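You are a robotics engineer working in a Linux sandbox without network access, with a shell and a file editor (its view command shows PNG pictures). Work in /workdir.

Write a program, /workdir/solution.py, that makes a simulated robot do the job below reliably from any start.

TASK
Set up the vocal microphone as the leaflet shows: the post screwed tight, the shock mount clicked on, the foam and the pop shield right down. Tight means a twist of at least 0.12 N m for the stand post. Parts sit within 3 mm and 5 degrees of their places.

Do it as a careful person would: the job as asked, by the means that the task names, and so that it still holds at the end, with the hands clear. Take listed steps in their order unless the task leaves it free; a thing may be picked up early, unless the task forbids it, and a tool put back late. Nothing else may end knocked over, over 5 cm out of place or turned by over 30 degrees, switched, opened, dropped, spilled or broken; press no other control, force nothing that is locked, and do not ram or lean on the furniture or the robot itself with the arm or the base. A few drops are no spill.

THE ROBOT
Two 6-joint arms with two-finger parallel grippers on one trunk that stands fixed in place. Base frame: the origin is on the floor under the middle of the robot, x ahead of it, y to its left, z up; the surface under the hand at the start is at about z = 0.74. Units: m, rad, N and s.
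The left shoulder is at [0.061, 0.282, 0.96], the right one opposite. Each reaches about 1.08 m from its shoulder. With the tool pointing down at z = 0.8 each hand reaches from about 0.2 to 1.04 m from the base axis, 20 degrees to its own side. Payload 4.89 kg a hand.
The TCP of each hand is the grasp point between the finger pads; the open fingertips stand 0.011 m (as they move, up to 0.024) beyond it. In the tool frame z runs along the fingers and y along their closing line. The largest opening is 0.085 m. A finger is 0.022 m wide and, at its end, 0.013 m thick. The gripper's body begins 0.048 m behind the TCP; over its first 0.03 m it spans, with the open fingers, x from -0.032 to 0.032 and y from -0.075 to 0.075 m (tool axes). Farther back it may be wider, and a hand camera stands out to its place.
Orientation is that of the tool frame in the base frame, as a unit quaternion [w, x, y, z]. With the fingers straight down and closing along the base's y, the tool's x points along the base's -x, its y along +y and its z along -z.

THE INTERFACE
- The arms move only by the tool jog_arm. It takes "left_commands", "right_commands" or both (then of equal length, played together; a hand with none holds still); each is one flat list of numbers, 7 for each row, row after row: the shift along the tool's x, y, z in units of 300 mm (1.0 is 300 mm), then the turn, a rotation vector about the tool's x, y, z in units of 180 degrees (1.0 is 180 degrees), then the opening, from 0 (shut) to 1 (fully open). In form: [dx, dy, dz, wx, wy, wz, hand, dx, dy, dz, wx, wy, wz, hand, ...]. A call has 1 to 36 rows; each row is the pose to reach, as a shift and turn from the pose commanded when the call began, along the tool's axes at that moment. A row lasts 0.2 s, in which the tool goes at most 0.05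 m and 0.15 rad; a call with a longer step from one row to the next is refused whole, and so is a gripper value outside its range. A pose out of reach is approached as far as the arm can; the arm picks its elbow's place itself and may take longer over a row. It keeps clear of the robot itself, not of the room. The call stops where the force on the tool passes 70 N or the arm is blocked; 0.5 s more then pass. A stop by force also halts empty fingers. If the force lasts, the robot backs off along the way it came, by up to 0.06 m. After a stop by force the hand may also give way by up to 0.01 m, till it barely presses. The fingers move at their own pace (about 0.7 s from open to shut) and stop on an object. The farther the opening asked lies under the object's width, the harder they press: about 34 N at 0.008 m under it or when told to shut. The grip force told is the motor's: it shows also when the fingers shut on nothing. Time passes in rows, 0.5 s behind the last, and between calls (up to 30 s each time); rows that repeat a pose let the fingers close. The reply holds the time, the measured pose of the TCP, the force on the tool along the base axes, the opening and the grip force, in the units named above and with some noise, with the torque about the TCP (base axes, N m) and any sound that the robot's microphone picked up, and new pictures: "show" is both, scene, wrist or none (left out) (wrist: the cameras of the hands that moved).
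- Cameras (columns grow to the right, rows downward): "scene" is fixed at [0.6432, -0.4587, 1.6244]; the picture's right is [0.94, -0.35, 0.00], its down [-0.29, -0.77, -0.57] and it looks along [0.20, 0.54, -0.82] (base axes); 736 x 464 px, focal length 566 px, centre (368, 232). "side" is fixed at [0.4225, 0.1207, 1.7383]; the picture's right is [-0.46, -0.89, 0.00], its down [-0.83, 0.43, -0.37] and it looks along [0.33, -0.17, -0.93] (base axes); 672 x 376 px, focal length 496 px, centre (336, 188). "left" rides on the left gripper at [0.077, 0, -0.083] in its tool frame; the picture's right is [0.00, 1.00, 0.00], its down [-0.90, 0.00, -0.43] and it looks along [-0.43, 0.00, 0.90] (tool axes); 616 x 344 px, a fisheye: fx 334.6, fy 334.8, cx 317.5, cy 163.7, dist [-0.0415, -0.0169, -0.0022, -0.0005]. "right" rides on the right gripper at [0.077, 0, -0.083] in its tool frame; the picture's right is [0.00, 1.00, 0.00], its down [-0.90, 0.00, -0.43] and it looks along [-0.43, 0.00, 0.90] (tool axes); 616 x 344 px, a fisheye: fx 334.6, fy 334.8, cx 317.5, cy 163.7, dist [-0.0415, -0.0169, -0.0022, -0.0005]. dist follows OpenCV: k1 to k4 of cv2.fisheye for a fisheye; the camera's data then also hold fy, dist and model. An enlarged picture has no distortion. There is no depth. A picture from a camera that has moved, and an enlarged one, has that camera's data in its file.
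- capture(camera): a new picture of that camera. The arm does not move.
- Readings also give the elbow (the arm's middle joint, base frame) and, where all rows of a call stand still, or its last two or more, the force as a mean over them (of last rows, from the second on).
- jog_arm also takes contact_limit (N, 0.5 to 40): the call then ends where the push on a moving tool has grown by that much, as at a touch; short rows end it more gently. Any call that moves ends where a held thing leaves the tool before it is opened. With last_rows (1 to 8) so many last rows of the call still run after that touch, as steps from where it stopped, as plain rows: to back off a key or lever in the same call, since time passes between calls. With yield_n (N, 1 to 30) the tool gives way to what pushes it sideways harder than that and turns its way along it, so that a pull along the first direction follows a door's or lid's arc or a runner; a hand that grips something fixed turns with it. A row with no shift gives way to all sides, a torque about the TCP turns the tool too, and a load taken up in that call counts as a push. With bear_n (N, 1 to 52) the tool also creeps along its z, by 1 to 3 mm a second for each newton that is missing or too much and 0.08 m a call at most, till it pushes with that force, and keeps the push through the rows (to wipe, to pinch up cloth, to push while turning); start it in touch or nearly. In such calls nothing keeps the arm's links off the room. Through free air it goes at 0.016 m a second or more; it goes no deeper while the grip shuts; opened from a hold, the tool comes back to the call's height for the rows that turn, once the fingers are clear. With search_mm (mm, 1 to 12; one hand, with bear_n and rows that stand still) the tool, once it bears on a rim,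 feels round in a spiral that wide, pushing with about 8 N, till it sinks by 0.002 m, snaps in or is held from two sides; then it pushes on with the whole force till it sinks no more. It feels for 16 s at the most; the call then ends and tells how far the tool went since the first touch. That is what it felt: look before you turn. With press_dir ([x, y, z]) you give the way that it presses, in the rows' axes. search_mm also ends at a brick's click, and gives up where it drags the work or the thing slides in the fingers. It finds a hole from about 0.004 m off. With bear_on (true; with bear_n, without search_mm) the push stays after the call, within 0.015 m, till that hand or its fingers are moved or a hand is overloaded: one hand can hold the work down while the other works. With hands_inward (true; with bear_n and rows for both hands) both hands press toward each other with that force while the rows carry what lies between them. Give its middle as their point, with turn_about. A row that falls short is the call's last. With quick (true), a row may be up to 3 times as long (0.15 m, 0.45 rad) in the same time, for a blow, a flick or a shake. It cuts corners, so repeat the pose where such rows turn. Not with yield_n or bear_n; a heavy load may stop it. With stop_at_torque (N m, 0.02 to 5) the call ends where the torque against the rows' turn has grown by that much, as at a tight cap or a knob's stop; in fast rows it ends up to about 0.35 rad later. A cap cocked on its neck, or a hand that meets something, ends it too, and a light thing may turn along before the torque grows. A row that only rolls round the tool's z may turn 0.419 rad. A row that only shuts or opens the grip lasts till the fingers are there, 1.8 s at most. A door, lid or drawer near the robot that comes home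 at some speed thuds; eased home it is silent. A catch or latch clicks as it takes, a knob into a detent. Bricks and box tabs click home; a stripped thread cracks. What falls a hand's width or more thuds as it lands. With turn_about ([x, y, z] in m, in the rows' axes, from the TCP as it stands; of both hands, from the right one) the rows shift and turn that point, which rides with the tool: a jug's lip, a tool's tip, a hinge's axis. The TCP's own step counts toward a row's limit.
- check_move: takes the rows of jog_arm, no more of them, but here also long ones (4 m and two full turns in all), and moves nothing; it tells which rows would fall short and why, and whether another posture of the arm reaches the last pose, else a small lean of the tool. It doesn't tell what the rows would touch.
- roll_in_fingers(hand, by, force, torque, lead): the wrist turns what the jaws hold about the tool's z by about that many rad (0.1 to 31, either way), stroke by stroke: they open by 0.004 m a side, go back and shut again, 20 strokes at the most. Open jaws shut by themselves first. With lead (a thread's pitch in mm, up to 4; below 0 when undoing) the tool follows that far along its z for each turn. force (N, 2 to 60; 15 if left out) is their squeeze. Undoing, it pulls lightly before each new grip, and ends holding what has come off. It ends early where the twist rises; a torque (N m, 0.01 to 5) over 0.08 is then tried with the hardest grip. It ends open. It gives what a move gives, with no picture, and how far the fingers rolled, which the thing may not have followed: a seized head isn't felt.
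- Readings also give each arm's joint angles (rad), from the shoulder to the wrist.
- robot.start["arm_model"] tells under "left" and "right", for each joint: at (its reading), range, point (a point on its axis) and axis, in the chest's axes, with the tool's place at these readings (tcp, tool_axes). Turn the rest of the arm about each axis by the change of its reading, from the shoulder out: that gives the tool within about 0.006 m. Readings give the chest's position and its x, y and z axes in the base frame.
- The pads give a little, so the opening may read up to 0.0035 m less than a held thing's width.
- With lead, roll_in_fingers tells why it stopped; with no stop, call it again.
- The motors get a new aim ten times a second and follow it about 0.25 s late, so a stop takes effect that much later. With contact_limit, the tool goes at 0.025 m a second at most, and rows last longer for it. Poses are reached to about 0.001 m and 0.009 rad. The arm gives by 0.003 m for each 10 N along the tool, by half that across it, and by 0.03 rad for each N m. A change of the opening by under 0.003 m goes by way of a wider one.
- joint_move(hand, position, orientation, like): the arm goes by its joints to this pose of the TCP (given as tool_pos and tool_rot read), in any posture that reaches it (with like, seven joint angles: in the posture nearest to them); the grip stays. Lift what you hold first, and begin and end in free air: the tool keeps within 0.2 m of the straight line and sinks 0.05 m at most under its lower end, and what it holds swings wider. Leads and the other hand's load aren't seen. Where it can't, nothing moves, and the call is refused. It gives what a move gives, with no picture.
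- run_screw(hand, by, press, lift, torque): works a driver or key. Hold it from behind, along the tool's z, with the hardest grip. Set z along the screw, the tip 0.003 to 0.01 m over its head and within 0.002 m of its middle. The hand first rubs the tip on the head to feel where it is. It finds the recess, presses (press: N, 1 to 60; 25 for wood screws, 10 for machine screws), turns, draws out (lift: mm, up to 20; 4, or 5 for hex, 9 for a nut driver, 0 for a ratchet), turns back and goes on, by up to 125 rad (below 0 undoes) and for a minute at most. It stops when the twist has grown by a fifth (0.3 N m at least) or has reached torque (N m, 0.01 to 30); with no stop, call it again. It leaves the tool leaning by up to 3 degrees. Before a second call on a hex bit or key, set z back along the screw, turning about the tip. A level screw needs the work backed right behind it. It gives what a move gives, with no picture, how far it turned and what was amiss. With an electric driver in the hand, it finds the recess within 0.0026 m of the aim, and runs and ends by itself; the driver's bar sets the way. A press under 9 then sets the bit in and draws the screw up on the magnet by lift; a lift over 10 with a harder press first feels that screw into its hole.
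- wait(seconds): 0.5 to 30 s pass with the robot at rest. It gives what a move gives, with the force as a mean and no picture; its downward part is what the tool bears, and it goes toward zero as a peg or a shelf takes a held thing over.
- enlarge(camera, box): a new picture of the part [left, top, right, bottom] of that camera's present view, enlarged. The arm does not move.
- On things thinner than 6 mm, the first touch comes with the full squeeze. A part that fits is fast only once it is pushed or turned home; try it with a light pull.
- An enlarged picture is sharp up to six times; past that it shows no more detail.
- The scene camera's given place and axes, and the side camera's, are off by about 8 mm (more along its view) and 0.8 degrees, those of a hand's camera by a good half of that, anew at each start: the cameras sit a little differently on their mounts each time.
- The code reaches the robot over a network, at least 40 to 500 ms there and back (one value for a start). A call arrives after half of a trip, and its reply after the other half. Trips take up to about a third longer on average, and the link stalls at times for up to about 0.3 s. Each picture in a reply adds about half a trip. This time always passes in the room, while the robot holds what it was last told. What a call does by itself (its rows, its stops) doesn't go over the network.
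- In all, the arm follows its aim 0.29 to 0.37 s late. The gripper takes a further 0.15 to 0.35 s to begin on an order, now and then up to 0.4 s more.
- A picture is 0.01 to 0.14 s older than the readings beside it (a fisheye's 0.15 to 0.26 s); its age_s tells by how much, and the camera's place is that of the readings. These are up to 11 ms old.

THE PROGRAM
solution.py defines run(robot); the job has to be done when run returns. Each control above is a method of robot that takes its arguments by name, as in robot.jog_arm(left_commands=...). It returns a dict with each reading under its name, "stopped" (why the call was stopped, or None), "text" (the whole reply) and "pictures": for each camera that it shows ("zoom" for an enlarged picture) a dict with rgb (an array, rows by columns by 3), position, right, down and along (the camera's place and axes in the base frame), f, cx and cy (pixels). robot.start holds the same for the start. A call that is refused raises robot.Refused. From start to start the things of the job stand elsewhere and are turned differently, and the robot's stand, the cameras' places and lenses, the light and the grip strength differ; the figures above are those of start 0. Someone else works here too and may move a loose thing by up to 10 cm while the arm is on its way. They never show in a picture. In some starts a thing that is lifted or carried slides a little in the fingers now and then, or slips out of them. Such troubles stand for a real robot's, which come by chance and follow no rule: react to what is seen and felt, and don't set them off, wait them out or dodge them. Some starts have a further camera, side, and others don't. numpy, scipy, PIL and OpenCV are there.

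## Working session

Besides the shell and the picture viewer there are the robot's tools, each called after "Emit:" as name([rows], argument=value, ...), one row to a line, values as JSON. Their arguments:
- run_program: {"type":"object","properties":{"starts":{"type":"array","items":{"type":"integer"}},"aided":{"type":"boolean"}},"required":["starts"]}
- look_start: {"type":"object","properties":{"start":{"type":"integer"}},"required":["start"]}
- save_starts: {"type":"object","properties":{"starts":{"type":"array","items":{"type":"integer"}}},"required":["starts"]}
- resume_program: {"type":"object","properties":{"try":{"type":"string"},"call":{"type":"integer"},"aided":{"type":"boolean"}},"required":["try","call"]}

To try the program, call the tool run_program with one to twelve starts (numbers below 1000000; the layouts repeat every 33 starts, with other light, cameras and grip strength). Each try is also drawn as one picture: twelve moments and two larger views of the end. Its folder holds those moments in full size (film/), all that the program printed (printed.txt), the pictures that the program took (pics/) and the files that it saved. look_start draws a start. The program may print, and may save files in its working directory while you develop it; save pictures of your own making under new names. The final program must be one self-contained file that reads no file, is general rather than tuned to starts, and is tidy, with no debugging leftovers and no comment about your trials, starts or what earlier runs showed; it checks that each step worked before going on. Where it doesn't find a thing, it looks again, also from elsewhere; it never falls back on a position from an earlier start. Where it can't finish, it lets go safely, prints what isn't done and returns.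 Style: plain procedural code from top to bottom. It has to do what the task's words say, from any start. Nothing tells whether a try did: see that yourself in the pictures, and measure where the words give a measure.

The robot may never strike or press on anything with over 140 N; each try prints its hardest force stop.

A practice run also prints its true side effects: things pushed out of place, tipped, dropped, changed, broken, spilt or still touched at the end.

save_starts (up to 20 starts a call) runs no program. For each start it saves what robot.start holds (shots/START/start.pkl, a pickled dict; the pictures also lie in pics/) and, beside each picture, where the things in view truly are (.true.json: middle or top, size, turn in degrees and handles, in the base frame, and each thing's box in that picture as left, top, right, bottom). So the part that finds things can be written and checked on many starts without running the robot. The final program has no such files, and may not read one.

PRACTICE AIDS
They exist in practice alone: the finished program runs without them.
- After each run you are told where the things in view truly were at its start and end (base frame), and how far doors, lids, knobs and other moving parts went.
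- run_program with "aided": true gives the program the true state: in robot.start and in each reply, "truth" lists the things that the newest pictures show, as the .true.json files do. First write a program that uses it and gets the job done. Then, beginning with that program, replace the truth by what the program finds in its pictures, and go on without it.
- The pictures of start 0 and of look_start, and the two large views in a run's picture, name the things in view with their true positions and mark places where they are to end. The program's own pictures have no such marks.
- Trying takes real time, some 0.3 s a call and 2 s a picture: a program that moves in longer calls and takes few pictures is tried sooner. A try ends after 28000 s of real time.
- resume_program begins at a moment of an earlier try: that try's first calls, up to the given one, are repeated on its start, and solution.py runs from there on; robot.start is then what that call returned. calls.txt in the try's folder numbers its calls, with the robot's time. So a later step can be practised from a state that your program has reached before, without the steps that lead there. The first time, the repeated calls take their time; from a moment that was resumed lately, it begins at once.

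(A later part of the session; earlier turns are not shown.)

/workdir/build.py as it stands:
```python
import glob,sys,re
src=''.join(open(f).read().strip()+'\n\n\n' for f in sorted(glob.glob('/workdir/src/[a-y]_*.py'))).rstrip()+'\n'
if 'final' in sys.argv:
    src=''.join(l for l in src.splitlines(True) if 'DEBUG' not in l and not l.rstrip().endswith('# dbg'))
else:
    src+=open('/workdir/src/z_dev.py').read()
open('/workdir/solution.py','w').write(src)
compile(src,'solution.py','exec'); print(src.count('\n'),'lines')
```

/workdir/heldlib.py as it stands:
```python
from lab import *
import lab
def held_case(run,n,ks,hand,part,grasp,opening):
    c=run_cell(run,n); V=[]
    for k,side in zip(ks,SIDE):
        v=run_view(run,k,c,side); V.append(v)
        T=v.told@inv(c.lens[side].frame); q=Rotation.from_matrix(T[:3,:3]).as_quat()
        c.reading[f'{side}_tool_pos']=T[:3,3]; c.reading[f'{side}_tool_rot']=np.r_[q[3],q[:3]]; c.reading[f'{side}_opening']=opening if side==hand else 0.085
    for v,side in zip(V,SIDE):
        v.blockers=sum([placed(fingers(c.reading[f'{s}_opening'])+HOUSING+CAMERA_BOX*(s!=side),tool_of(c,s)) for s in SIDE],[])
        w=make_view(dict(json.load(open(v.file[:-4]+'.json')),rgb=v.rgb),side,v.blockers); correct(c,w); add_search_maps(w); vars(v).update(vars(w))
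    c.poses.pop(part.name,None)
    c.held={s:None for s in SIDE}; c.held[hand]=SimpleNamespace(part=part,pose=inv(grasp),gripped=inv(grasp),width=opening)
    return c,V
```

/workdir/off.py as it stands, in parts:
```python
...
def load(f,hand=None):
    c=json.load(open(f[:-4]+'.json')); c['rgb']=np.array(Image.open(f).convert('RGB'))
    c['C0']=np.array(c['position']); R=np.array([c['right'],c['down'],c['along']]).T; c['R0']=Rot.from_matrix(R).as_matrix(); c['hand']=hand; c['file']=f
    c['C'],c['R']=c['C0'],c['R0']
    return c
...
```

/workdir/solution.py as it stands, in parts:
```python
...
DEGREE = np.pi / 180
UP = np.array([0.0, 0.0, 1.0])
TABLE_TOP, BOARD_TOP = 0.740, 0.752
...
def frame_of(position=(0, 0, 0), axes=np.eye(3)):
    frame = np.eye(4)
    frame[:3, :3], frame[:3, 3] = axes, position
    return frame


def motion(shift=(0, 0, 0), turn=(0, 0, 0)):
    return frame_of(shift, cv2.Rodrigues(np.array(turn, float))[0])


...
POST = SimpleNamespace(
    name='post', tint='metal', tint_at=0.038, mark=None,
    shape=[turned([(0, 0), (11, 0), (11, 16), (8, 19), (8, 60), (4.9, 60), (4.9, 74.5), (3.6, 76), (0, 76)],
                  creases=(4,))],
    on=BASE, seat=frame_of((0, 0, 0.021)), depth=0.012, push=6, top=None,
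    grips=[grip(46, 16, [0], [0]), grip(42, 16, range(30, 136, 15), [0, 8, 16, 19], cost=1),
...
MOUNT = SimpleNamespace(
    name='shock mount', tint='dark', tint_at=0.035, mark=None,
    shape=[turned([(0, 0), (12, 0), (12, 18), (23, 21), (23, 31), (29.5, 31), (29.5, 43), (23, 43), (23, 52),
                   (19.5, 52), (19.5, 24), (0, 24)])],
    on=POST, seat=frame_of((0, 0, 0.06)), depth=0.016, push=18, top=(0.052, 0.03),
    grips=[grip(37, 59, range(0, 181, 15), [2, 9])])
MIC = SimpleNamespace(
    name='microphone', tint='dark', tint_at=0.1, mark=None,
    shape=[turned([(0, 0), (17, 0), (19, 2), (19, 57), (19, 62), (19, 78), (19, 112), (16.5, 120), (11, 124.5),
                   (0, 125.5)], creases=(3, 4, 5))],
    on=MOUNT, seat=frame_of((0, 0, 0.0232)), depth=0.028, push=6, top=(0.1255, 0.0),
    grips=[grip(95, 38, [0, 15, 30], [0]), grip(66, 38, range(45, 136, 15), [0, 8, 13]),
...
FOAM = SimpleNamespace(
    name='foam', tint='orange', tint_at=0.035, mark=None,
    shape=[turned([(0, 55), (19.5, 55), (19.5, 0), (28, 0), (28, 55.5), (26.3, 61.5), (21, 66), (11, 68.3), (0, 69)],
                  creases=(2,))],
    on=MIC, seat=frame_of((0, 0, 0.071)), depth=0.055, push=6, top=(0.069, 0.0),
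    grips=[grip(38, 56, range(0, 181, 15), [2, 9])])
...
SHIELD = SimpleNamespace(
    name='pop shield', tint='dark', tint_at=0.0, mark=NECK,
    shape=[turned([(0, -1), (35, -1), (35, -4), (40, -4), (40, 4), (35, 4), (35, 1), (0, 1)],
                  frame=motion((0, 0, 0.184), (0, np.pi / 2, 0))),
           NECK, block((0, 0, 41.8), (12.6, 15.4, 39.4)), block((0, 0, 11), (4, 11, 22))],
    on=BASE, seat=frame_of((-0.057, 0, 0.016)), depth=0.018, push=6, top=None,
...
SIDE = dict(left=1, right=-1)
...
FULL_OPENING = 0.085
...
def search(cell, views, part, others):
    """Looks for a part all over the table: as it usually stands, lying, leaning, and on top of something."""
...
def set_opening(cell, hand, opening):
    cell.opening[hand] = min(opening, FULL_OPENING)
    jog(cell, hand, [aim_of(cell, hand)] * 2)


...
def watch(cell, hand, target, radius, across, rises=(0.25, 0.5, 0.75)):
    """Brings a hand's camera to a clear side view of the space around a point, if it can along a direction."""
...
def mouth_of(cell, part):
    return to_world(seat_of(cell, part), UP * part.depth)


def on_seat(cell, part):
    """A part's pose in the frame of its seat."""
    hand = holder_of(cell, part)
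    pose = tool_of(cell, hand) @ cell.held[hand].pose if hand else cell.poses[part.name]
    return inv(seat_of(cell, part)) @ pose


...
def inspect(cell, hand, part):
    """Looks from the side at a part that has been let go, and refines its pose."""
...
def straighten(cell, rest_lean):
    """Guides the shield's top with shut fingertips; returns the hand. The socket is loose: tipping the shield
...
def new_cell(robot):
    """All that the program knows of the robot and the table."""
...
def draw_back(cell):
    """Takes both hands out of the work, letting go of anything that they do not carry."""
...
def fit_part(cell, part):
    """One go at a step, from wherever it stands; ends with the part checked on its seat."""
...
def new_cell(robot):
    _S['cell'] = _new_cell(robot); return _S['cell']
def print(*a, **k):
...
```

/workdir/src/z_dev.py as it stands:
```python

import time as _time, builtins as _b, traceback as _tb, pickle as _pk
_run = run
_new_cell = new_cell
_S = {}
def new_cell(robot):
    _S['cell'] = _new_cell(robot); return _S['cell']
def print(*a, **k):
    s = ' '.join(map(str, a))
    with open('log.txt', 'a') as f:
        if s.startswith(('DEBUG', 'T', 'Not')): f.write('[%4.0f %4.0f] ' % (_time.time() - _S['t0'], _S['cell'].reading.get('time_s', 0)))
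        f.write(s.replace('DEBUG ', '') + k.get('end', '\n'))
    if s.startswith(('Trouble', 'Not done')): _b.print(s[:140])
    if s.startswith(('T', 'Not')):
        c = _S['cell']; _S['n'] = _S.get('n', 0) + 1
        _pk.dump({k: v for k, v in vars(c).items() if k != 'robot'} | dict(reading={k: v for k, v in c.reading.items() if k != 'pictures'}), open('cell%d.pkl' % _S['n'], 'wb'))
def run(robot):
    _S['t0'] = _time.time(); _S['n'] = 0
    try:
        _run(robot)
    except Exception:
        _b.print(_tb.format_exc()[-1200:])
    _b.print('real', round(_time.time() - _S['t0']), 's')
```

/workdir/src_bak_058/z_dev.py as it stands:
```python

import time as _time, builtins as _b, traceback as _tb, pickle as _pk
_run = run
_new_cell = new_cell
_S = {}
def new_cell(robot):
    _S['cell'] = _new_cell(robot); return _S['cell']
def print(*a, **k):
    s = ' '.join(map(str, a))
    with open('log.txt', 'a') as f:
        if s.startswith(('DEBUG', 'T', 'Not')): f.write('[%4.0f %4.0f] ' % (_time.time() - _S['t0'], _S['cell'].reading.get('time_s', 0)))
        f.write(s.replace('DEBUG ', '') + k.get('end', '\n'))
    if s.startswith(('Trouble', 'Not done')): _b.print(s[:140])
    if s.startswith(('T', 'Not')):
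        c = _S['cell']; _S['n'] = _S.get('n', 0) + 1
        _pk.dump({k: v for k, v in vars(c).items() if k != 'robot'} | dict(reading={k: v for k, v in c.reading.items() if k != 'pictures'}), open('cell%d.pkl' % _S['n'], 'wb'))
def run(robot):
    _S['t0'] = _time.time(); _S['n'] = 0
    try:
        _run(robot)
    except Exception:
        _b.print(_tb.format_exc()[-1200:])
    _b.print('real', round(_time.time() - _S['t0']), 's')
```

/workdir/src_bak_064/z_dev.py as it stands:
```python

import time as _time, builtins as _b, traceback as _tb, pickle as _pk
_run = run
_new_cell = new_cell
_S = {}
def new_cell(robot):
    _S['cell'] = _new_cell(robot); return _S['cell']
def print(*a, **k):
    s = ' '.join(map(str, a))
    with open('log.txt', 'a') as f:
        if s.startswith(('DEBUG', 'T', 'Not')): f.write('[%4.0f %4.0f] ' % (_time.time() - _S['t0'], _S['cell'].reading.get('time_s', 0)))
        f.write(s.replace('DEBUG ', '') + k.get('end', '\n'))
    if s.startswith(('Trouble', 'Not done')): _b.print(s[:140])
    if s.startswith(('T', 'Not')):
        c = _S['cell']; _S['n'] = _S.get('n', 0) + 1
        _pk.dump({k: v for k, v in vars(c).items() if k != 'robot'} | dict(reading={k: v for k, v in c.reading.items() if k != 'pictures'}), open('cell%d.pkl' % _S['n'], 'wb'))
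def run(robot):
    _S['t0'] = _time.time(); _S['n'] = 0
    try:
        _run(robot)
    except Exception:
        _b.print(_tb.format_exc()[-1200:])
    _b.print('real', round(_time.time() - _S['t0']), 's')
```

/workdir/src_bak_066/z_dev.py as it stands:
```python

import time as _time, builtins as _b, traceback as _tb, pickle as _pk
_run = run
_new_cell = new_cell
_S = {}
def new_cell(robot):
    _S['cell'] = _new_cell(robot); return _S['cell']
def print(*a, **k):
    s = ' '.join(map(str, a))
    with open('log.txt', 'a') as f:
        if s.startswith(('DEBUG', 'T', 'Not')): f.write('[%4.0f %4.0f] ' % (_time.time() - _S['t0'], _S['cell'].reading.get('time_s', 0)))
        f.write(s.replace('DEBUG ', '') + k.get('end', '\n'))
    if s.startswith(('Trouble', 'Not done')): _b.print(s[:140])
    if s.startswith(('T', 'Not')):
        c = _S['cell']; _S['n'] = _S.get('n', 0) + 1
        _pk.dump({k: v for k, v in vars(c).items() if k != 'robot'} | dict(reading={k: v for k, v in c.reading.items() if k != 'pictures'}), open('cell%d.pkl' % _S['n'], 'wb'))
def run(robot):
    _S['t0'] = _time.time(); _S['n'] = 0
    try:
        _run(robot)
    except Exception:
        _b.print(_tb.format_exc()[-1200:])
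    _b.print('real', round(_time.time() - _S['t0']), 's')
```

View /workdir/runs/072_start211206/film.png

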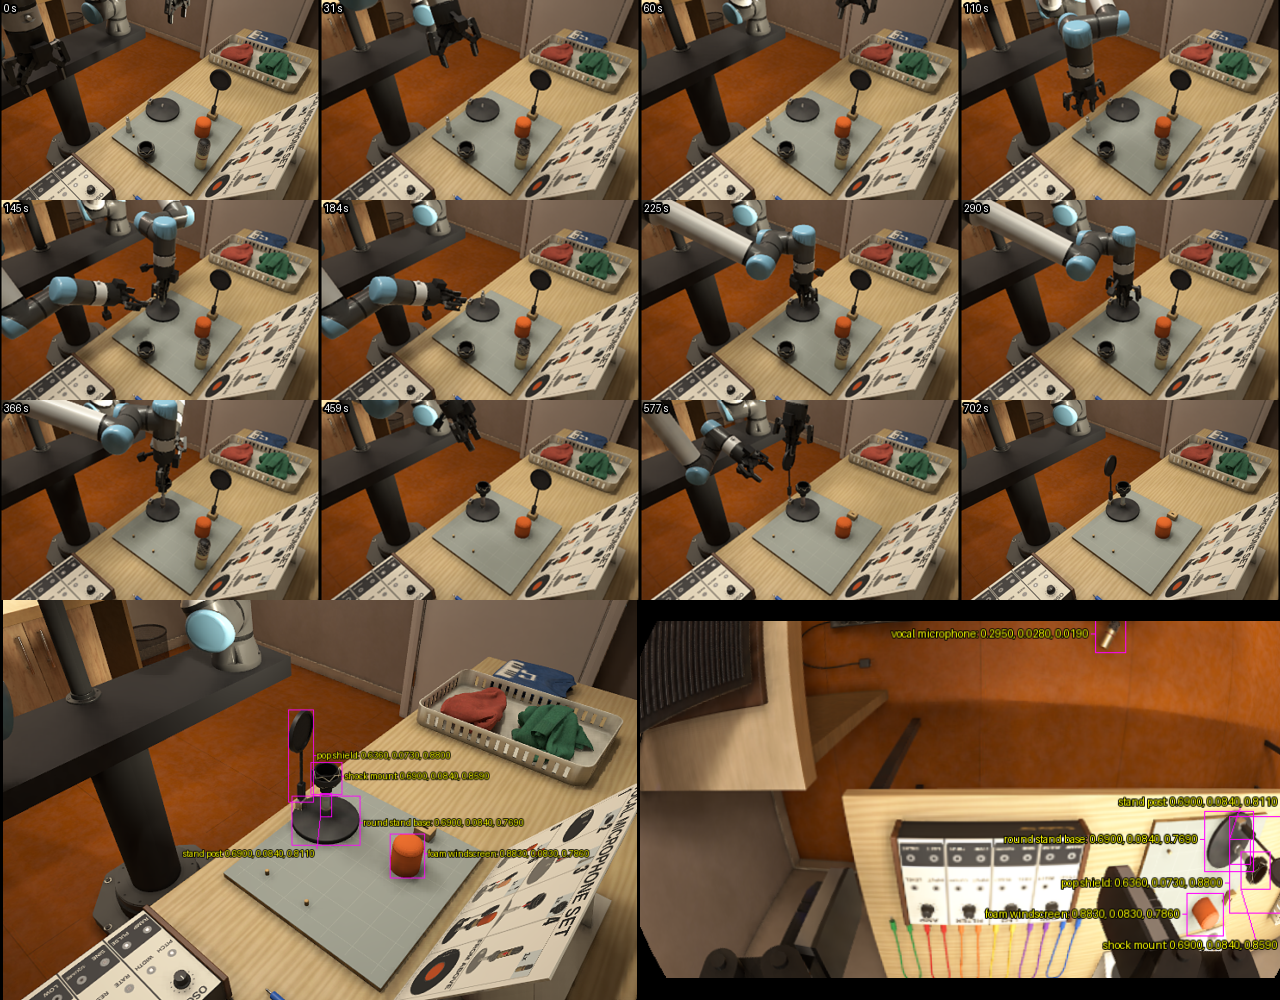

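```bash
cd /workdir && ls runs/072_start211206 runs/072_start211206/pics | head -40 | tr '\n' ' '; echo; diff <(head -214 runs/071_start211206/calls.txt) <(head -214 runs/072_start211206/calls.txt) | head -8; head -3 runs/072_start211206/calls.txt; tail -3 runs/072_start211206/calls.txt; tail -5 solution.py
```

```text
runs/072_start211206: calls.txt cell1.pkl film film.png log.txt pics printed.txt solution.py  runs/072_start211206/pics: 256_left.json 256_left.png 257_right.json 257_right.png 264_zoom.json 264_zoom.png 265_zoom.json 265_zoom.png 270_zoom.json 270_zoom.png 279_zoom.json 279_zoom.png 281_zoom.json 281_zoom.png 
4,214c4,214
< 4 8.2 s jog_arm
< 5 11.5 s jog_arm
< 6 11.9 s enlarge
< 7 15.4 s jog_arm
< 8 15.8 s enlarge
< 9 19.1 s jog_arm
< 10 19.4 s enlarge
1 2.0 s jog_arm
2 3.9 s jog_arm
3 6.7 s jog_arm
240 691.4 s jog_arm
241 697.2 s jog_arm
242 701.9 s jog_arm
    watch(cell, 'left', mouth_of(cell, SHIELD) + UP * 0.1, 0.13, np.array([0, 1, 0]))
    inspect(cell, 'left', SHIELD)
    complete_step(cell)
    draw_back(cell)
    _b.print(open('log.txt').read()[-2500:])
```

```bash
cd /workdir && python build.py && cat >> solution.py <<'EOF'

def _run(robot):
    robot.start['pictures'] = {h: robot.capture(camera=h)['pictures'][h] for h in SIDE}
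    cell = new_cell(robot); vars(cell).update(_pk.load(open('/workdir/c211206.pkl', 'rb')))
    cell.fitted = [POST, MOUNT]; cell.calibrated = cell.mapped = True
    cell.poses[FOAM.name] = frame_of((0.883, 0.083, BOARD_TOP)); del cell.poses[MIC.name]
    for h in SIDE: set_opening(cell, h, FULL_OPENING)
    watch(cell, 'left', mouth_of(cell, SHIELD) + UP * 0.1, 0.13, np.array([0, 1, 0]))
    inspect(cell, 'left', SHIELD)
    for push in (0.055, -0.055):
        print('DEBUG --- tipping sideways')
        cell.poses[SHIELD.name] = cell.poses[SHIELD.name] @ motion(turn=(push, 0, 0))
        inspect(cell, straighten(cell, 0.85 * DEGREE), SHIELD)
        print('DEBUG leans', np.degrees(on_seat(cell, SHIELD)[:2, 2]).round(2))
        fit_part(cell, SHIELD)
        print('DEBUG leans after', np.degrees(on_seat(cell, SHIELD)[:2, 2]).round(2))
    draw_back(cell)
    _b.print(''.join(l for l in open('log.txt') if 'lean' in l or '---' in l or 'inspect' in l)[-2500:])
EOF
```

```text
1902 lines
```

Emit:
resume_program(try="runs/071_start211206", call=214)

```text
start 211206: the program ran to its end; ended at 865 s after 84 calls; force stops 0; side effects: vm mic on the floor; picture: runs/073_start211206/film.png
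truly, at the start (base frame, m): round stand base middle [0.689, 0.084, 0.769], turned 12.0 degrees; vocal microphone middle [0.952, -0.041, 0.814], turned 100.0 degrees; foam windscreen middle [0.88, 0.084, 0.786], turned -18.0 degrees; pop shield middle [0.868, 0.181, 0.864], turned -90.0 degrees; stand post middle [0.666, -0.087, 0.79], turned -109.0 degrees; shock mount middle [0.791, -0.128, 0.778], turned 111.0 degrees; synthesiser tuning knob middle [0.775, -0.337, 0.803], turned to -0.0 degrees (shut -135.0, open 135.0); synthesiser speed knob middle [0.775, -0.409, 0.803], turned to -0.0 degrees (shut -135.0, open 135.0); desk synthesiser middle [0.723, -0.445, 0.769], turned -90.0 degrees; synthesiser brightness knob middle [0.775, -0.481, 0.803], turned to -0.0 degrees (shut -135.0, open 135.0); synthesiser loudness knob middle [0.775, -0.553, 0.803], turned to -0.0 degrees (shut -135.0, open 135.0); blue patch plug middle [0.876, -0.287, 0.746], turned -90.0 degrees; purple patch plug middle [0.876, -0.323, 0.746], turned -90.0 degrees; blue patch plug middle [0.876, -0.253, 0.746], turned -90.0 degrees; purple patch plug middle [0.876, -0.357, 0.746], turned -90.0 degrees; yellow patch plug middle [0.876, -0.393, 0.746], turned -90.0 degrees
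truly, at the end (base frame, m): round stand base middle [0.69, 0.084, 0.769], turned 12.0 degrees; vocal microphone middle [0.295, 0.028, 0.019], turned -116.0 degrees; foam windscreen middle [0.883, 0.083, 0.786], turned -18.0 degrees; pop shield middle [0.633, 0.072, 0.88], turned -168.0 degrees; stand post middle [0.69, 0.084, 0.811], turned -81.0 degrees; shock mount middle [0.69, 0.084, 0.859], turned 51.0 degrees
truly, parts that move: synthesiser tuning knob turns from -135 (shut) to 135 (open) degrees: -0 at the start, -0 to -0 on the way, -0 at the end; synthesiser speed knob turns from -135 (shut) to 135 (open) degrees: -0 at the start, -0 to -0 on the way, -0 at the end; synthesiser brightness knob turns from -135 (shut) to 135 (open) degrees: -0 at the start, -0 to -0 on the way, -0 at the end; synthesiser loudness knob turns from -135 (shut) to 135 (open) degrees: -0 at the start, -0 to -0 on the way, -0 at the end
[  14  637]  stack [-0.3 -0.3  0. ] 0.6 610 socket -0.1 0.88 104 inspect pop shield [0.8 0.5 0.4] 3.3 0.84
[  17  637] --- tipping sideways
[  29  664] straighten left pitch 0 lean -3.3 -3.2 touch -6.0
[  42  681]  stack [-0.1  0.1  0. ] 0.72 568 socket -0.3 0.71 81 inspect pop shield [ 0.7 -0.2  0.7] 3.2 0.83
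[  45  681] leans [0.64 3.09]
[  56  706] straighten left pitch 0 lean 0.6 3.1 touch -6.1
[  68  722]  stack [-0.2  0.8  0. ] 0.89 574 socket 0.1 0.94 75 inspect pop shield [-0.  -0.2 -0. ] 2.8 0.85
[  82  746] straighten left pitch 0 lean 2.8 0.1 touch -5.8
[  95  764]  stack [0.3 0.  0. ] 0.72 590 socket -0.0 0.81 89 inspect pop shield [-0.5  0.2  0.4] 0.7 0.85
[  98  764] leans after [-0.71 -0.03]
[  98  764] --- tipping sideways
[ 110  789] straighten left pitch 0 lean -0.7 3.1 touch -6.0
[ 122  806]  stack [-0.2  0.3  0. ] 0.87 553 socket 0.2 0.96 53 inspect pop shield [0.5 0.3 0.3] 2.9 0.85
[ 125  806] leans [ 0.16 -2.89]
[ 137  830] straighten left pitch 0 lean 0.2 -2.9 touch -5.6
[ 149  846]  stack [-0.4  0.5  0. ] 0.78 586 socket -0.0 0.79 82 inspect pop shield [-0.5 -0.1  0.1] 0.6 0.88
[ 152  846] leans after [-0.53  0.15]

real 159 s
```

```bash
cd /workdir && python build.py final && cp solution.py final_074.py && cp -r src src_bak_074 && awk 'length>120{print FILENAME": "FNR}' solution.py; grep -n -i -E 'debug|dbg|open\(|pickle|truth|trial|start [0-9]|runs?/|_pk|_run\b' solution.py; diff final_066.py solution.py | grep -c '^[<>]'; md5sum solution.py; python - <<'EOF'
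import glob,re,random,ast,collections
s=open('/workdir/solution.py').read(); t=ast.parse(s)
names=collections.Counter(re.findall(r'[A-Za-z_][A-Za-z_0-9]*',s))
for n in t.body:
    if isinstance(n,ast.FunctionDef):
        if names[n.name]<2 and n.name!='run': print('unused',n.name)
        st={x.id for x in ast.walk(n) if isinstance(x,ast.Name) and isinstance(x.ctx,ast.Store)}|{a.arg for a in n.args.args}
        ld={x.id for x in ast.walk(n) if isinstance(x,ast.Name) and isinstance(x.ctx,ast.Load)}
        if st-ld-{'_'}: print(n.name,'unused locals',st-ld-{'_'})
used={int(re.search(r'start(\d+)',d)[1]) for d in glob.glob('runs/*_start*')}
random.seed(7422)
out=[]
for l in (9,6,31,1,18,20, 29,11,21,15,16,22, 0,5,13,14,25,32):
    while True:
        s=random.randrange(1000,30300)*33+l
        if s not in used: break
    out.append(s)
print(out)
EOF
```

```text
1859 lines
68
4b9fdfbf7cf4cfb5346acdb9d280d174  solution.py
[876159, 73299, 438436, 228955, 666156, 520562, 43094, 484385, 145221, 619920, 164752, 380314, 948717, 702311, 852667, 905699, 963196, 317558]
```

Emit:
run_program(starts=[876159,73299,438436,228955,666156,520562])

```text
start 876159: the program ran to its end; ended at 560 s after 217 calls; force stops 0; side effects: none; picture: runs/074_start876159/film.png
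truly, at the start (base frame, m): round stand base middle [0.65, 0.121, 0.769], turned -95.0 degrees; vocal microphone middle [0.812, -0.209, 0.802], turned 3.0 degrees; foam windscreen middle [0.778, 0.016, 0.786], turned -147.0 degrees; pop shield middle [0.814, 0.139, 0.864], turned -95.0 degrees; stand post middle [0.619, -0.185, 0.778], turned 157.0 degrees; shock mount middle [0.701, -0.208, 0.766], turned 123.0 degrees; synthesiser tuning knob middle [0.725, -0.337, 0.803], turned to -0.0 degrees (shut -135.0, open 135.0); synthesiser speed knob middle [0.725, -0.409, 0.803], turned to -0.0 degrees (shut -135.0, open 135.0); blue patch plug middle [0.826, -0.253, 0.746], turned -90.0 degrees; blue patch plug middle [0.826, -0.287, 0.746], turned -90.0 degrees; desk synthesiser middle [0.673, -0.445, 0.769], turned -90.0 degrees; purple patch plug middle [0.826, -0.323, 0.746], turned -90.0 degrees; synthesiser brightness knob middle [0.725, -0.481, 0.803], turned to -0.0 degrees (shut -135.0, open 135.0); purple patch plug middle [0.826, -0.357, 0.746], turned -90.0 degrees; microphone work board middle [0.742, -0.002, 0.757], turned -95.0 degrees; yellow patch plug middle [0.826, -0.393, 0.746], turned -90.0 degrees
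truly, at the end (base frame, m): round stand base middle [0.65, 0.12, 0.769], turned -96.0 degrees; vocal microphone middle [0.65, 0.119, 0.92], turned 43.0 degrees; foam windscreen middle [0.65, 0.118, 0.962], turned -137.0 degrees; pop shield middle [0.656, 0.177, 0.88], turned -96.0 degrees; stand post middle [0.65, 0.12, 0.811], turned -155.0 degrees; shock mount middle [0.65, 0.12, 0.859], turned 72.0 degrees
truly, parts that move: synthesiser tuning knob turns from -135 (shut) to 135 (open) degrees: -0 at the start, -0 to -0 on the way, -0 at the end; synthesiser speed knob turns from -135 (shut) to 135 (open) degrees: -0 at the start, -0 to -0 on the way, -0 at the end; synthesiser brightness knob turns from -135 (shut) to 135 (open) degrees: -0 at the start, -0 to -0 on the way, -0 at the end
The post is on.
The shock mount is on.
The microphone is on.
The foam is on.
The pop shield is on.

start 73299: the program ran to its end; ended at 625 s after 213 calls; force stops 0; side effects: none; picture: runs/074_start73299/film.png
truly, at the start (base frame, m): round stand base middle [0.689, 0.084, 0.769], turned 12.0 degrees; vocal microphone middle [0.952, -0.041, 0.814], turned 100.0 degrees; foam windscreen middle [0.88, 0.084, 0.786], turned -18.0 degrees; pop shield middle [0.868, 0.181, 0.864], turned -90.0 degrees; stand post middle [0.666, -0.087, 0.79], turned -109.0 degrees; shock mount middle [0.791, -0.128, 0.778], turned 111.0 degrees; synthesiser tuning knob middle [0.775, -0.337, 0.803], turned to -0.0 degrees (shut -135.0, open 135.0); synthesiser speed knob middle [0.775, -0.409, 0.803], turned to -0.0 degrees (shut -135.0, open 135.0); desk synthesiser middle [0.723, -0.445, 0.769], turned -90.0 degrees; synthesiser brightness knob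 middle [0.775, -0.481, 0.803], turned to -0.0 degrees (shut -135.0, open 135.0); blue patch plug middle [0.876, -0.287, 0.746], turned -90.0 degrees; purple patch plug middle [0.876, -0.323, 0.746], turned -90.0 degrees; blue patch plug middle [0.876, -0.253, 0.746], turned -90.0 degrees; purple patch plug middle [0.876, -0.357, 0.746], turned -90.0 degrees; synthesiser loudness knob middle [0.775, -0.553, 0.803], turned to -0.0 degrees (shut -135.0, open 135.0); yellow patch plug middle [0.876, -0.393, 0.746], turned -90.0 degrees
truly, at the end (base frame, m): round stand base middle [0.688, 0.084, 0.769], turned 12.0 degrees; vocal microphone middle [0.688, 0.084, 0.92], turned 112.0 degrees; foam windscreen middle [0.688, 0.084, 0.961], turned -51.0 degrees; pop shield middle [0.635, 0.072, 0.88], turned -167.0 degrees; stand post middle [0.688, 0.084, 0.811], turned -80.0 degrees; shock mount middle [0.688, 0.084, 0.859], turned 131.0 degrees
truly, parts that move: synthesiser tuning knob turns from -135 (shut) to 135 (open) degrees: -0 at the start, -0 to -0 on the way, -0 at the end; synthesiser speed knob turns from -135 (shut) to 135 (open) degrees: -0 at the start, -0 to -0 on the way, -0 at the end; synthesiser brightness knob turns from -135 (shut) to 135 (open) degrees: -0 at the start, -0 to -0 on the way, -0 at the end; synthesiser loudness knob turns from -135 (shut) to 135 (open) degrees: -0 at the start, -0 to -0 on the way, -0 at the end
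The post is on.
The shock mount is on.
The microphone is on.
The foam is on.
The pop shield is on.

start 438436: the program ran to its end; ended at 588 s after 241 calls; force stops 0; side effects: none; picture: runs/074_start438436/film.png
truly, at the start (base frame, m): round stand base middle [0.613, 0.159, 0.769], turned 14.0 degrees; vocal microphone middle [0.899, -0.203, 0.762], turned -1.0 degrees; foam windscreen middle [0.751, 0.061, 0.786], turned 32.0 degrees; pop shield middle [0.793, 0.212, 0.864], turned -87.0 degrees; stand post middle [0.669, -0.166, 0.778], turned 113.0 degrees; shock mount middle [0.735, -0.147, 0.763], turned -36.0 degrees; synthesiser tuning knob middle [0.725, -0.287, 0.803], turned to -0.0 degrees (shut -135.0, open 135.0); synthesiser speed knob middle [0.725, -0.359, 0.803], turned to -0.0 degrees (shut -135.0, open 135.0); desk synthesiser middle [0.673, -0.395, 0.769], turned -90.0 degrees; synthesiser brightness knob middle [0.725, -0.431, 0.803], turned to -0.0 degrees (shut -135.0, open 135.0); microphone work board middle [0.74, 0.062, 0.757], turned -87.0 degrees; synthesiser loudness knob middle [0.725, -0.503, 0.803], turned to -0.0 degrees (shut -135.0, open 135.0); blue patch plug middle [0.826, -0.237, 0.746], turned -90.0 degrees; purple patch plug middle [0.826, -0.273, 0.746], turned -90.0 degrees; blue patch plug middle [0.826, -0.203, 0.746], turned -90.0 degrees; purple patch plug middle [0.826, -0.307, 0.746], turned -90.0 degrees
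truly, at the end (base frame, m): round stand base middle [0.615, 0.161, 0.769], turned 13.0 degrees; vocal microphone middle [0.615, 0.161, 0.92], turned 129.0 degrees; foam windscreen middle [0.615, 0.162, 0.962], turned 46.0 degrees; pop shield middle [0.561, 0.148, 0.88], turned -167.0 degrees; stand post middle [0.615, 0.161, 0.811], turned 99.0 degrees; shock mount middle [0.615, 0.161, 0.859], turned 96.0 degrees
truly, parts that move: synthesiser tuning knob turns from -135 (shut) to 135 (open) degrees: -0 at the start, -0 to -0 on the way, -0 at the end; synthesiser speed knob turns from -135 (shut) to 135 (open) degrees: -0 at the start, -0 to -0 on the way, -0 at the end; synthesiser brightness knob turns from -135 (shut) to 135 (open) degrees: -0 at the start, -0 to -0 on the way, -0 at the end; synthesiser loudness knob turns from -135 (shut) to 135 (open) degrees: -0 at the start, -0 to -0 on the way, -0 at the end
The post is on.
The shock mount is on.
The microphone is on.
The foam is on.
The pop shield is on.

start 228955: the program ran to its end; ended at 537 s after 213 calls; force stops 0; side effects: none; picture: runs/074_start228955/film.png
truly, at the start (base frame, m): round stand base middle [0.64, 0.147, 0.769], turned -65.0 degrees; vocal microphone middle [0.848, -0.013, 0.814], turned -92.0 degrees; foam windscreen middle [0.801, 0.1, 0.786], turned 135.0 degrees; pop shield middle [0.8, 0.201, 0.864], turned -90.0 degrees; stand post middle [0.679, -0.145, 0.778], turned -165.0 degrees; shock mount middle [0.745, -0.056, 0.778], turned -152.0 degrees; synthesiser tuning knob middle [0.725, -0.287, 0.803], turned to -0.0 degrees (shut -135.0, open 135.0); synthesiser speed knob middle [0.725, -0.359, 0.803], turned to -0.0 degrees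 (shut -135.0, open 135.0); desk synthesiser middle [0.673, -0.395, 0.769], turned -90.0 degrees; synthesiser brightness knob middle [0.725, -0.431, 0.803], turned to -0.0 degrees (shut -135.0, open 135.0); blue patch plug middle [0.826, -0.237, 0.746], turned -90.0 degrees; purple patch plug middle [0.826, -0.273, 0.746], turned -90.0 degrees; blue patch plug middle [0.826, -0.203, 0.746], turned -90.0 degrees; purple patch plug middle [0.826, -0.307, 0.746], turned -90.0 degrees; synthesiser loudness knob middle [0.725, -0.503, 0.803], turned to -0.0 degrees (shut -135.0, open 135.0); yellow patch plug middle [0.826, -0.343, 0.746], turned -90.0 degrees
truly, at the end (base frame, m): round stand base middle [0.639, 0.145, 0.769], turned -65.0 degrees; vocal microphone middle [0.639, 0.145, 0.92], turned -63.0 degrees; foam windscreen middle [0.64, 0.144, 0.962], turned 117.0 degrees; pop shield middle [0.614, 0.198, 0.88], turned -64.0 degrees; stand post middle [0.639, 0.145, 0.811], turned 137.0 degrees; shock mount middle [0.639, 0.145, 0.859], turned -171.0 degrees
truly, parts that move: synthesiser tuning knob turns from -135 (shut) to 135 (open) degrees: -0 at the start, -0 to -0 on the way, -0 at the end; synthesiser speed knob turns from -135 (shut) to 135 (open) degrees: -0 at the start, -0 to -0 on the way, -0 at the end; synthesiser brightness knob turns from -135 (shut) to 135 (open) degrees: -0 at the start, -0 to -0 on the way, -0 at the end; synthesiser loudness knob turns from -135 (shut) to 135 (open) degrees: -0 at the start, -0 to -0 on the way, -0 at the end
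The post is on.
The shock mount is on.
The microphone is on.
The foam is on.
The pop shield is on.

start 666156: the program ran to its end; ended at 635 s after 256 calls; force stops 0; side effects: none; picture: runs/074_start666156/film.png
truly, at the start (base frame, m): round stand base middle [0.636, 0.094, 0.769], turned 79.0 degrees; vocal microphone middle [0.891, -0.032, 0.814], turned 152.0 degrees; foam windscreen middle [0.887, 0.119, 0.786], turned -143.0 degrees; pop shield middle [0.788, 0.188, 0.864], turned -86.0 degrees; stand post middle [0.671, -0.213, 0.778], turned -51.0 degrees; shock mount middle [0.708, -0.112, 0.778], turned -21.0 degrees; synthesiser tuning knob middle [0.725, -0.337, 0.803], turned to -0.0 degrees (shut -135.0, open 135.0); microphone work board middle [0.74, 0.037, 0.757], turned -86.0 degrees; synthesiser speed knob middle [0.725, -0.409, 0.803], turned to -0.0 degrees (shut -135.0, open 135.0); desk synthesiser middle [0.673, -0.445, 0.769], turned -90.0 degrees; blue patch plug middle [0.826, -0.253, 0.746], turned -90.0 degrees; blue patch plug middle [0.826, -0.287, 0.746], turned -90.0 degrees; purple patch plug middle [0.826, -0.323, 0.746], turned -90.0 degrees; synthesiser brightness knob middle [0.725, -0.481, 0.803], turned to -0.0 degrees (shut -135.0, open 135.0)
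truly, at the end (base frame, m): round stand base middle [0.635, 0.095, 0.769], turned 78.0 degrees; vocal microphone middle [0.635, 0.095, 0.92], turned 170.0 degrees; foam windscreen middle [0.636, 0.096, 0.962], turned -151.0 degrees; pop shield middle [0.624, 0.039, 0.88], turned -102.0 degrees; stand post middle [0.635, 0.095, 0.811], turned -147.0 degrees; shock mount middle [0.635, 0.095, 0.859], turned -48.0 degrees
truly, parts that move: synthesiser tuning knob turns from -135 (shut) to 135 (open) degrees: -0 at the start, -0 to -0 on the way, -0 at the end; synthesiser speed knob turns from -135 (shut) to 135 (open) degrees: -0 at the start, -0 to -0 on the way, -0 at the end; synthesiser brightness knob turns from -135 (shut) to 135 (open) degrees: -0 at the start, -0 to -0 on the way, -0 at the end
The post is on.
Trouble: the shock mount is no longer where it was
The shock mount is on.
The microphone is on.
The foam is on.
The pop shield is on.

start 520562: the program ran to its end; ended at 646 s after 221 calls; force stops 0; side effects: none; picture: runs/074_start520562/film.png
truly, at the start (base frame, m): round stand base middle [0.649, 0.099, 0.769], turned -16.0 degrees; vocal microphone middle [0.889, 0.028, 0.814], turned 71.0 degrees; foam windscreen middle [0.796, 0.307, 0.774], turned 35.0 degrees; pop shield middle [0.819, 0.244, 0.864], turned -91.0 degrees; stand post middle [0.567, -0.063, 0.778], turned -21.0 degrees; shock mount middle [0.729, -0.055, 0.778], turned 60.0 degrees; synthesiser tuning knob middle [0.725, -0.237, 0.803], turned to -0.0 degrees (shut -135.0, open 135.0); synthesiser speed knob middle [0.725, -0.309, 0.803], turned to -0.0 degrees (shut -135.0, open 135.0); desk synthesiser middle [0.673, -0.345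, 0.769], turned -90.0 degrees; synthesiser brightness knob middle [0.725, -0.381, 0.803], turned to -0.0 degrees (shut -135.0, open 135.0); blue patch plug middle [0.826, -0.153, 0.746], turned -90.0 degrees; blue patch plug middle [0.826, -0.187, 0.746], turned -90.0 degrees; purple patch plug middle [0.826, -0.223, 0.746], turned -90.0 degrees; purple patch plug middle [0.826, -0.257, 0.746], turned -90.0 degrees; synthesiser loudness knob middle [0.725, -0.453, 0.803], turned to -0.0 degrees (shut -135.0, open 135.0); yellow patch plug middle [0.826, -0.293, 0.746], turned -90.0 degrees
truly, at the end (base frame, m): round stand base middle [0.648, 0.099, 0.769], turned -16.0 degrees; vocal microphone middle [0.649, 0.099, 0.92], turned 86.0 degrees; foam windscreen middle [0.65, 0.099, 0.962], turned 111.0 degrees; pop shield middle [0.595, 0.114, 0.88], turned 164.0 degrees; stand post middle [0.648, 0.099, 0.811], turned -25.0 degrees; shock mount middle [0.648, 0.099, 0.859], turned 137.0 degrees
truly, parts that move: synthesiser tuning knob turns from -135 (shut) to 135 (open) degrees: -0 at the start, -0 to -0 on the way, -0 at the end; synthesiser speed knob turns from -135 (shut) to 135 (open) degrees: -0 at the start, -0 to -0 on the way, -0 at the end; synthesiser brightness knob turns from -135 (shut) to 135 (open) degrees: -0 at the start, -0 to -0 on the way, -0 at the end; synthesiser loudness knob turns from -135 (shut) to 135 (open) degrees: -0 at the start, -0 to -0 on the way, -0 at the end
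The post is on.
The shock mount is on.
The microphone is on.
The foam is on.
The pop shield is on.
```

```bash
cd /workdir && md5sum solution.py final_074.py && cat shm2.py && ls
```

```text
4b9fdfbf7cf4cfb5346acdb9d280d174  solution.py
4b9fdfbf7cf4cfb5346acdb9d280d174  final_074.py
# re-measure the shield's end pose from the pictures of a final-build run
from heldlib import *
import re,os
from multiprocessing import Pool
def job(arg):
    run,base,yaw,sh=arg
    fs=sorted(glob.glob(f'/workdir/runs/{run}/pics/*zoom.png'))
    V=[load(f,'right' if i<6 else 'left') for i,f in enumerate(fs[:12])]
    c=bare_cell(); ok=calibrate(c,V)
    c.fixtures=[]; c.fitted=[POST,MOUNT,MIC,FOAM]; c.held={s:None for s in SIDE}
    c.poses['base']=motion((*base,BOARD_TOP),UP*yaw*DEGREE)
    for p in c.fitted: c.poses[p.name]=seat_of(c,p)
    out=[]
    W=[]
    for f,side in zip(fs[-2:],SIDE):
        v=load(f,side); correct(c,v); add_search_maps(v); W.append(v)
    c.poses[SHIELD.name]=seat_of(c,SHIELD)
    check_stack(c,W,SHIELD,[])
    pose,share,n=fit_on_seat(c,W,SHIELD); p=inv(seat_of(c,SHIELD))@pose
    return f'{run} foot {(p[:3,3]/MM).round(2)} lean {np.degrees(p[:2,2]).round(2)} middle {(to_world(p,UP*0.112)[:2]/MM).round(2)} share {share:.2f} true {(to_local(motion((*base,0),UP*yaw*DEGREE),np.r_[sh,0])[:2]*1e3+[57,0]).round(1)}'
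A=[('071_start211206',(0.69,0.084),12,(0.636,0.068)),('071_start947026',(0.618,0.053),-123,(0.647,0.1)),('071_start749588',(0.778,0.079),-42,(0.734,0.118)),
('071_start920615',(0.84,0.027),178,(0.898,0.025)),('071_start687816',(0.646,0.172),173,(0.704,0.165)),('070_start595272',(0.637,0.095),78,(0.625,0.041)),('070_start622929',(0.661,0.183),-26,(0.608,0.209)),
('070_start197442',(0.754,0.215),179,(0.813,0.214)),('070_start728179',(0.64,0.147),-65,(0.615,0.2)),('070_start448485',(0.765,0.13),106,(0.781,0.074)),('070_start136310',(0.649,0.1),-16,(0.596,0.115)),
('069_start567081',(0.651,0.123),-96,(0.657,0.182)),('069_start238142',(0.839,0.029),178,(0.897,0.027)),('069_start131411',(0.695,0.066),178,(0.754,0.064)),('069_start592589',(0.683,0.122),176,(0.742,0.118)),
('069_start265495',(0.672,0.02),164,(0.725,0.004)),('069_start549264',(0.637,0.205),141,(0.68,0.171))]
with Pool(2) as P:
    for r in P.map(job,A,1): print(r)
__pycache__
build.py
c211206.pkl
cal7.npy
cell1.pkl
cell33.pkl
cell35.pkl
devlib.py
ed.py
ends.py
expo.py
faults.py
final_045.py
final_048.py
final_058.py
final_066.py
final_074.py
fit0.py
grid.py
grid1.pkl
grid17.pkl
heldlib.py
kin.py
lab.py
lst.py
mc.py
mc2.py
mc3.py
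mc_foam.pkl
mc_mic.pkl
mc_mount.pkl
mc_post.pkl
mc_shield.pkl
mclib.py
mk14.py
mk_nudge.py
mk_test.py
mont.py
off.py
pics
pics.py
rect.py
rep.py
runs
sh3.py
shm.py
shm2.py
shots
solution.py
src
src_bak_031
src_bak_038
src_bak_039
src_bak_042
src_bak_044
src_bak_045
src_bak_048
src_bak_058
src_bak_064
src_bak_066
src_bak_074
start0
t.py
t10.py
t11.py
t12.py
t13.py
t2.py
t3.py
t4.py
t5.py
t6.py
t7.py
t8.py
t9.py
t_leaf.py
t_leaf2.py
t_park.py
t_park2.py
t_sh.py
test_shield.py
trace.py
trial1.py
trial2.py
trial3.py
v
```

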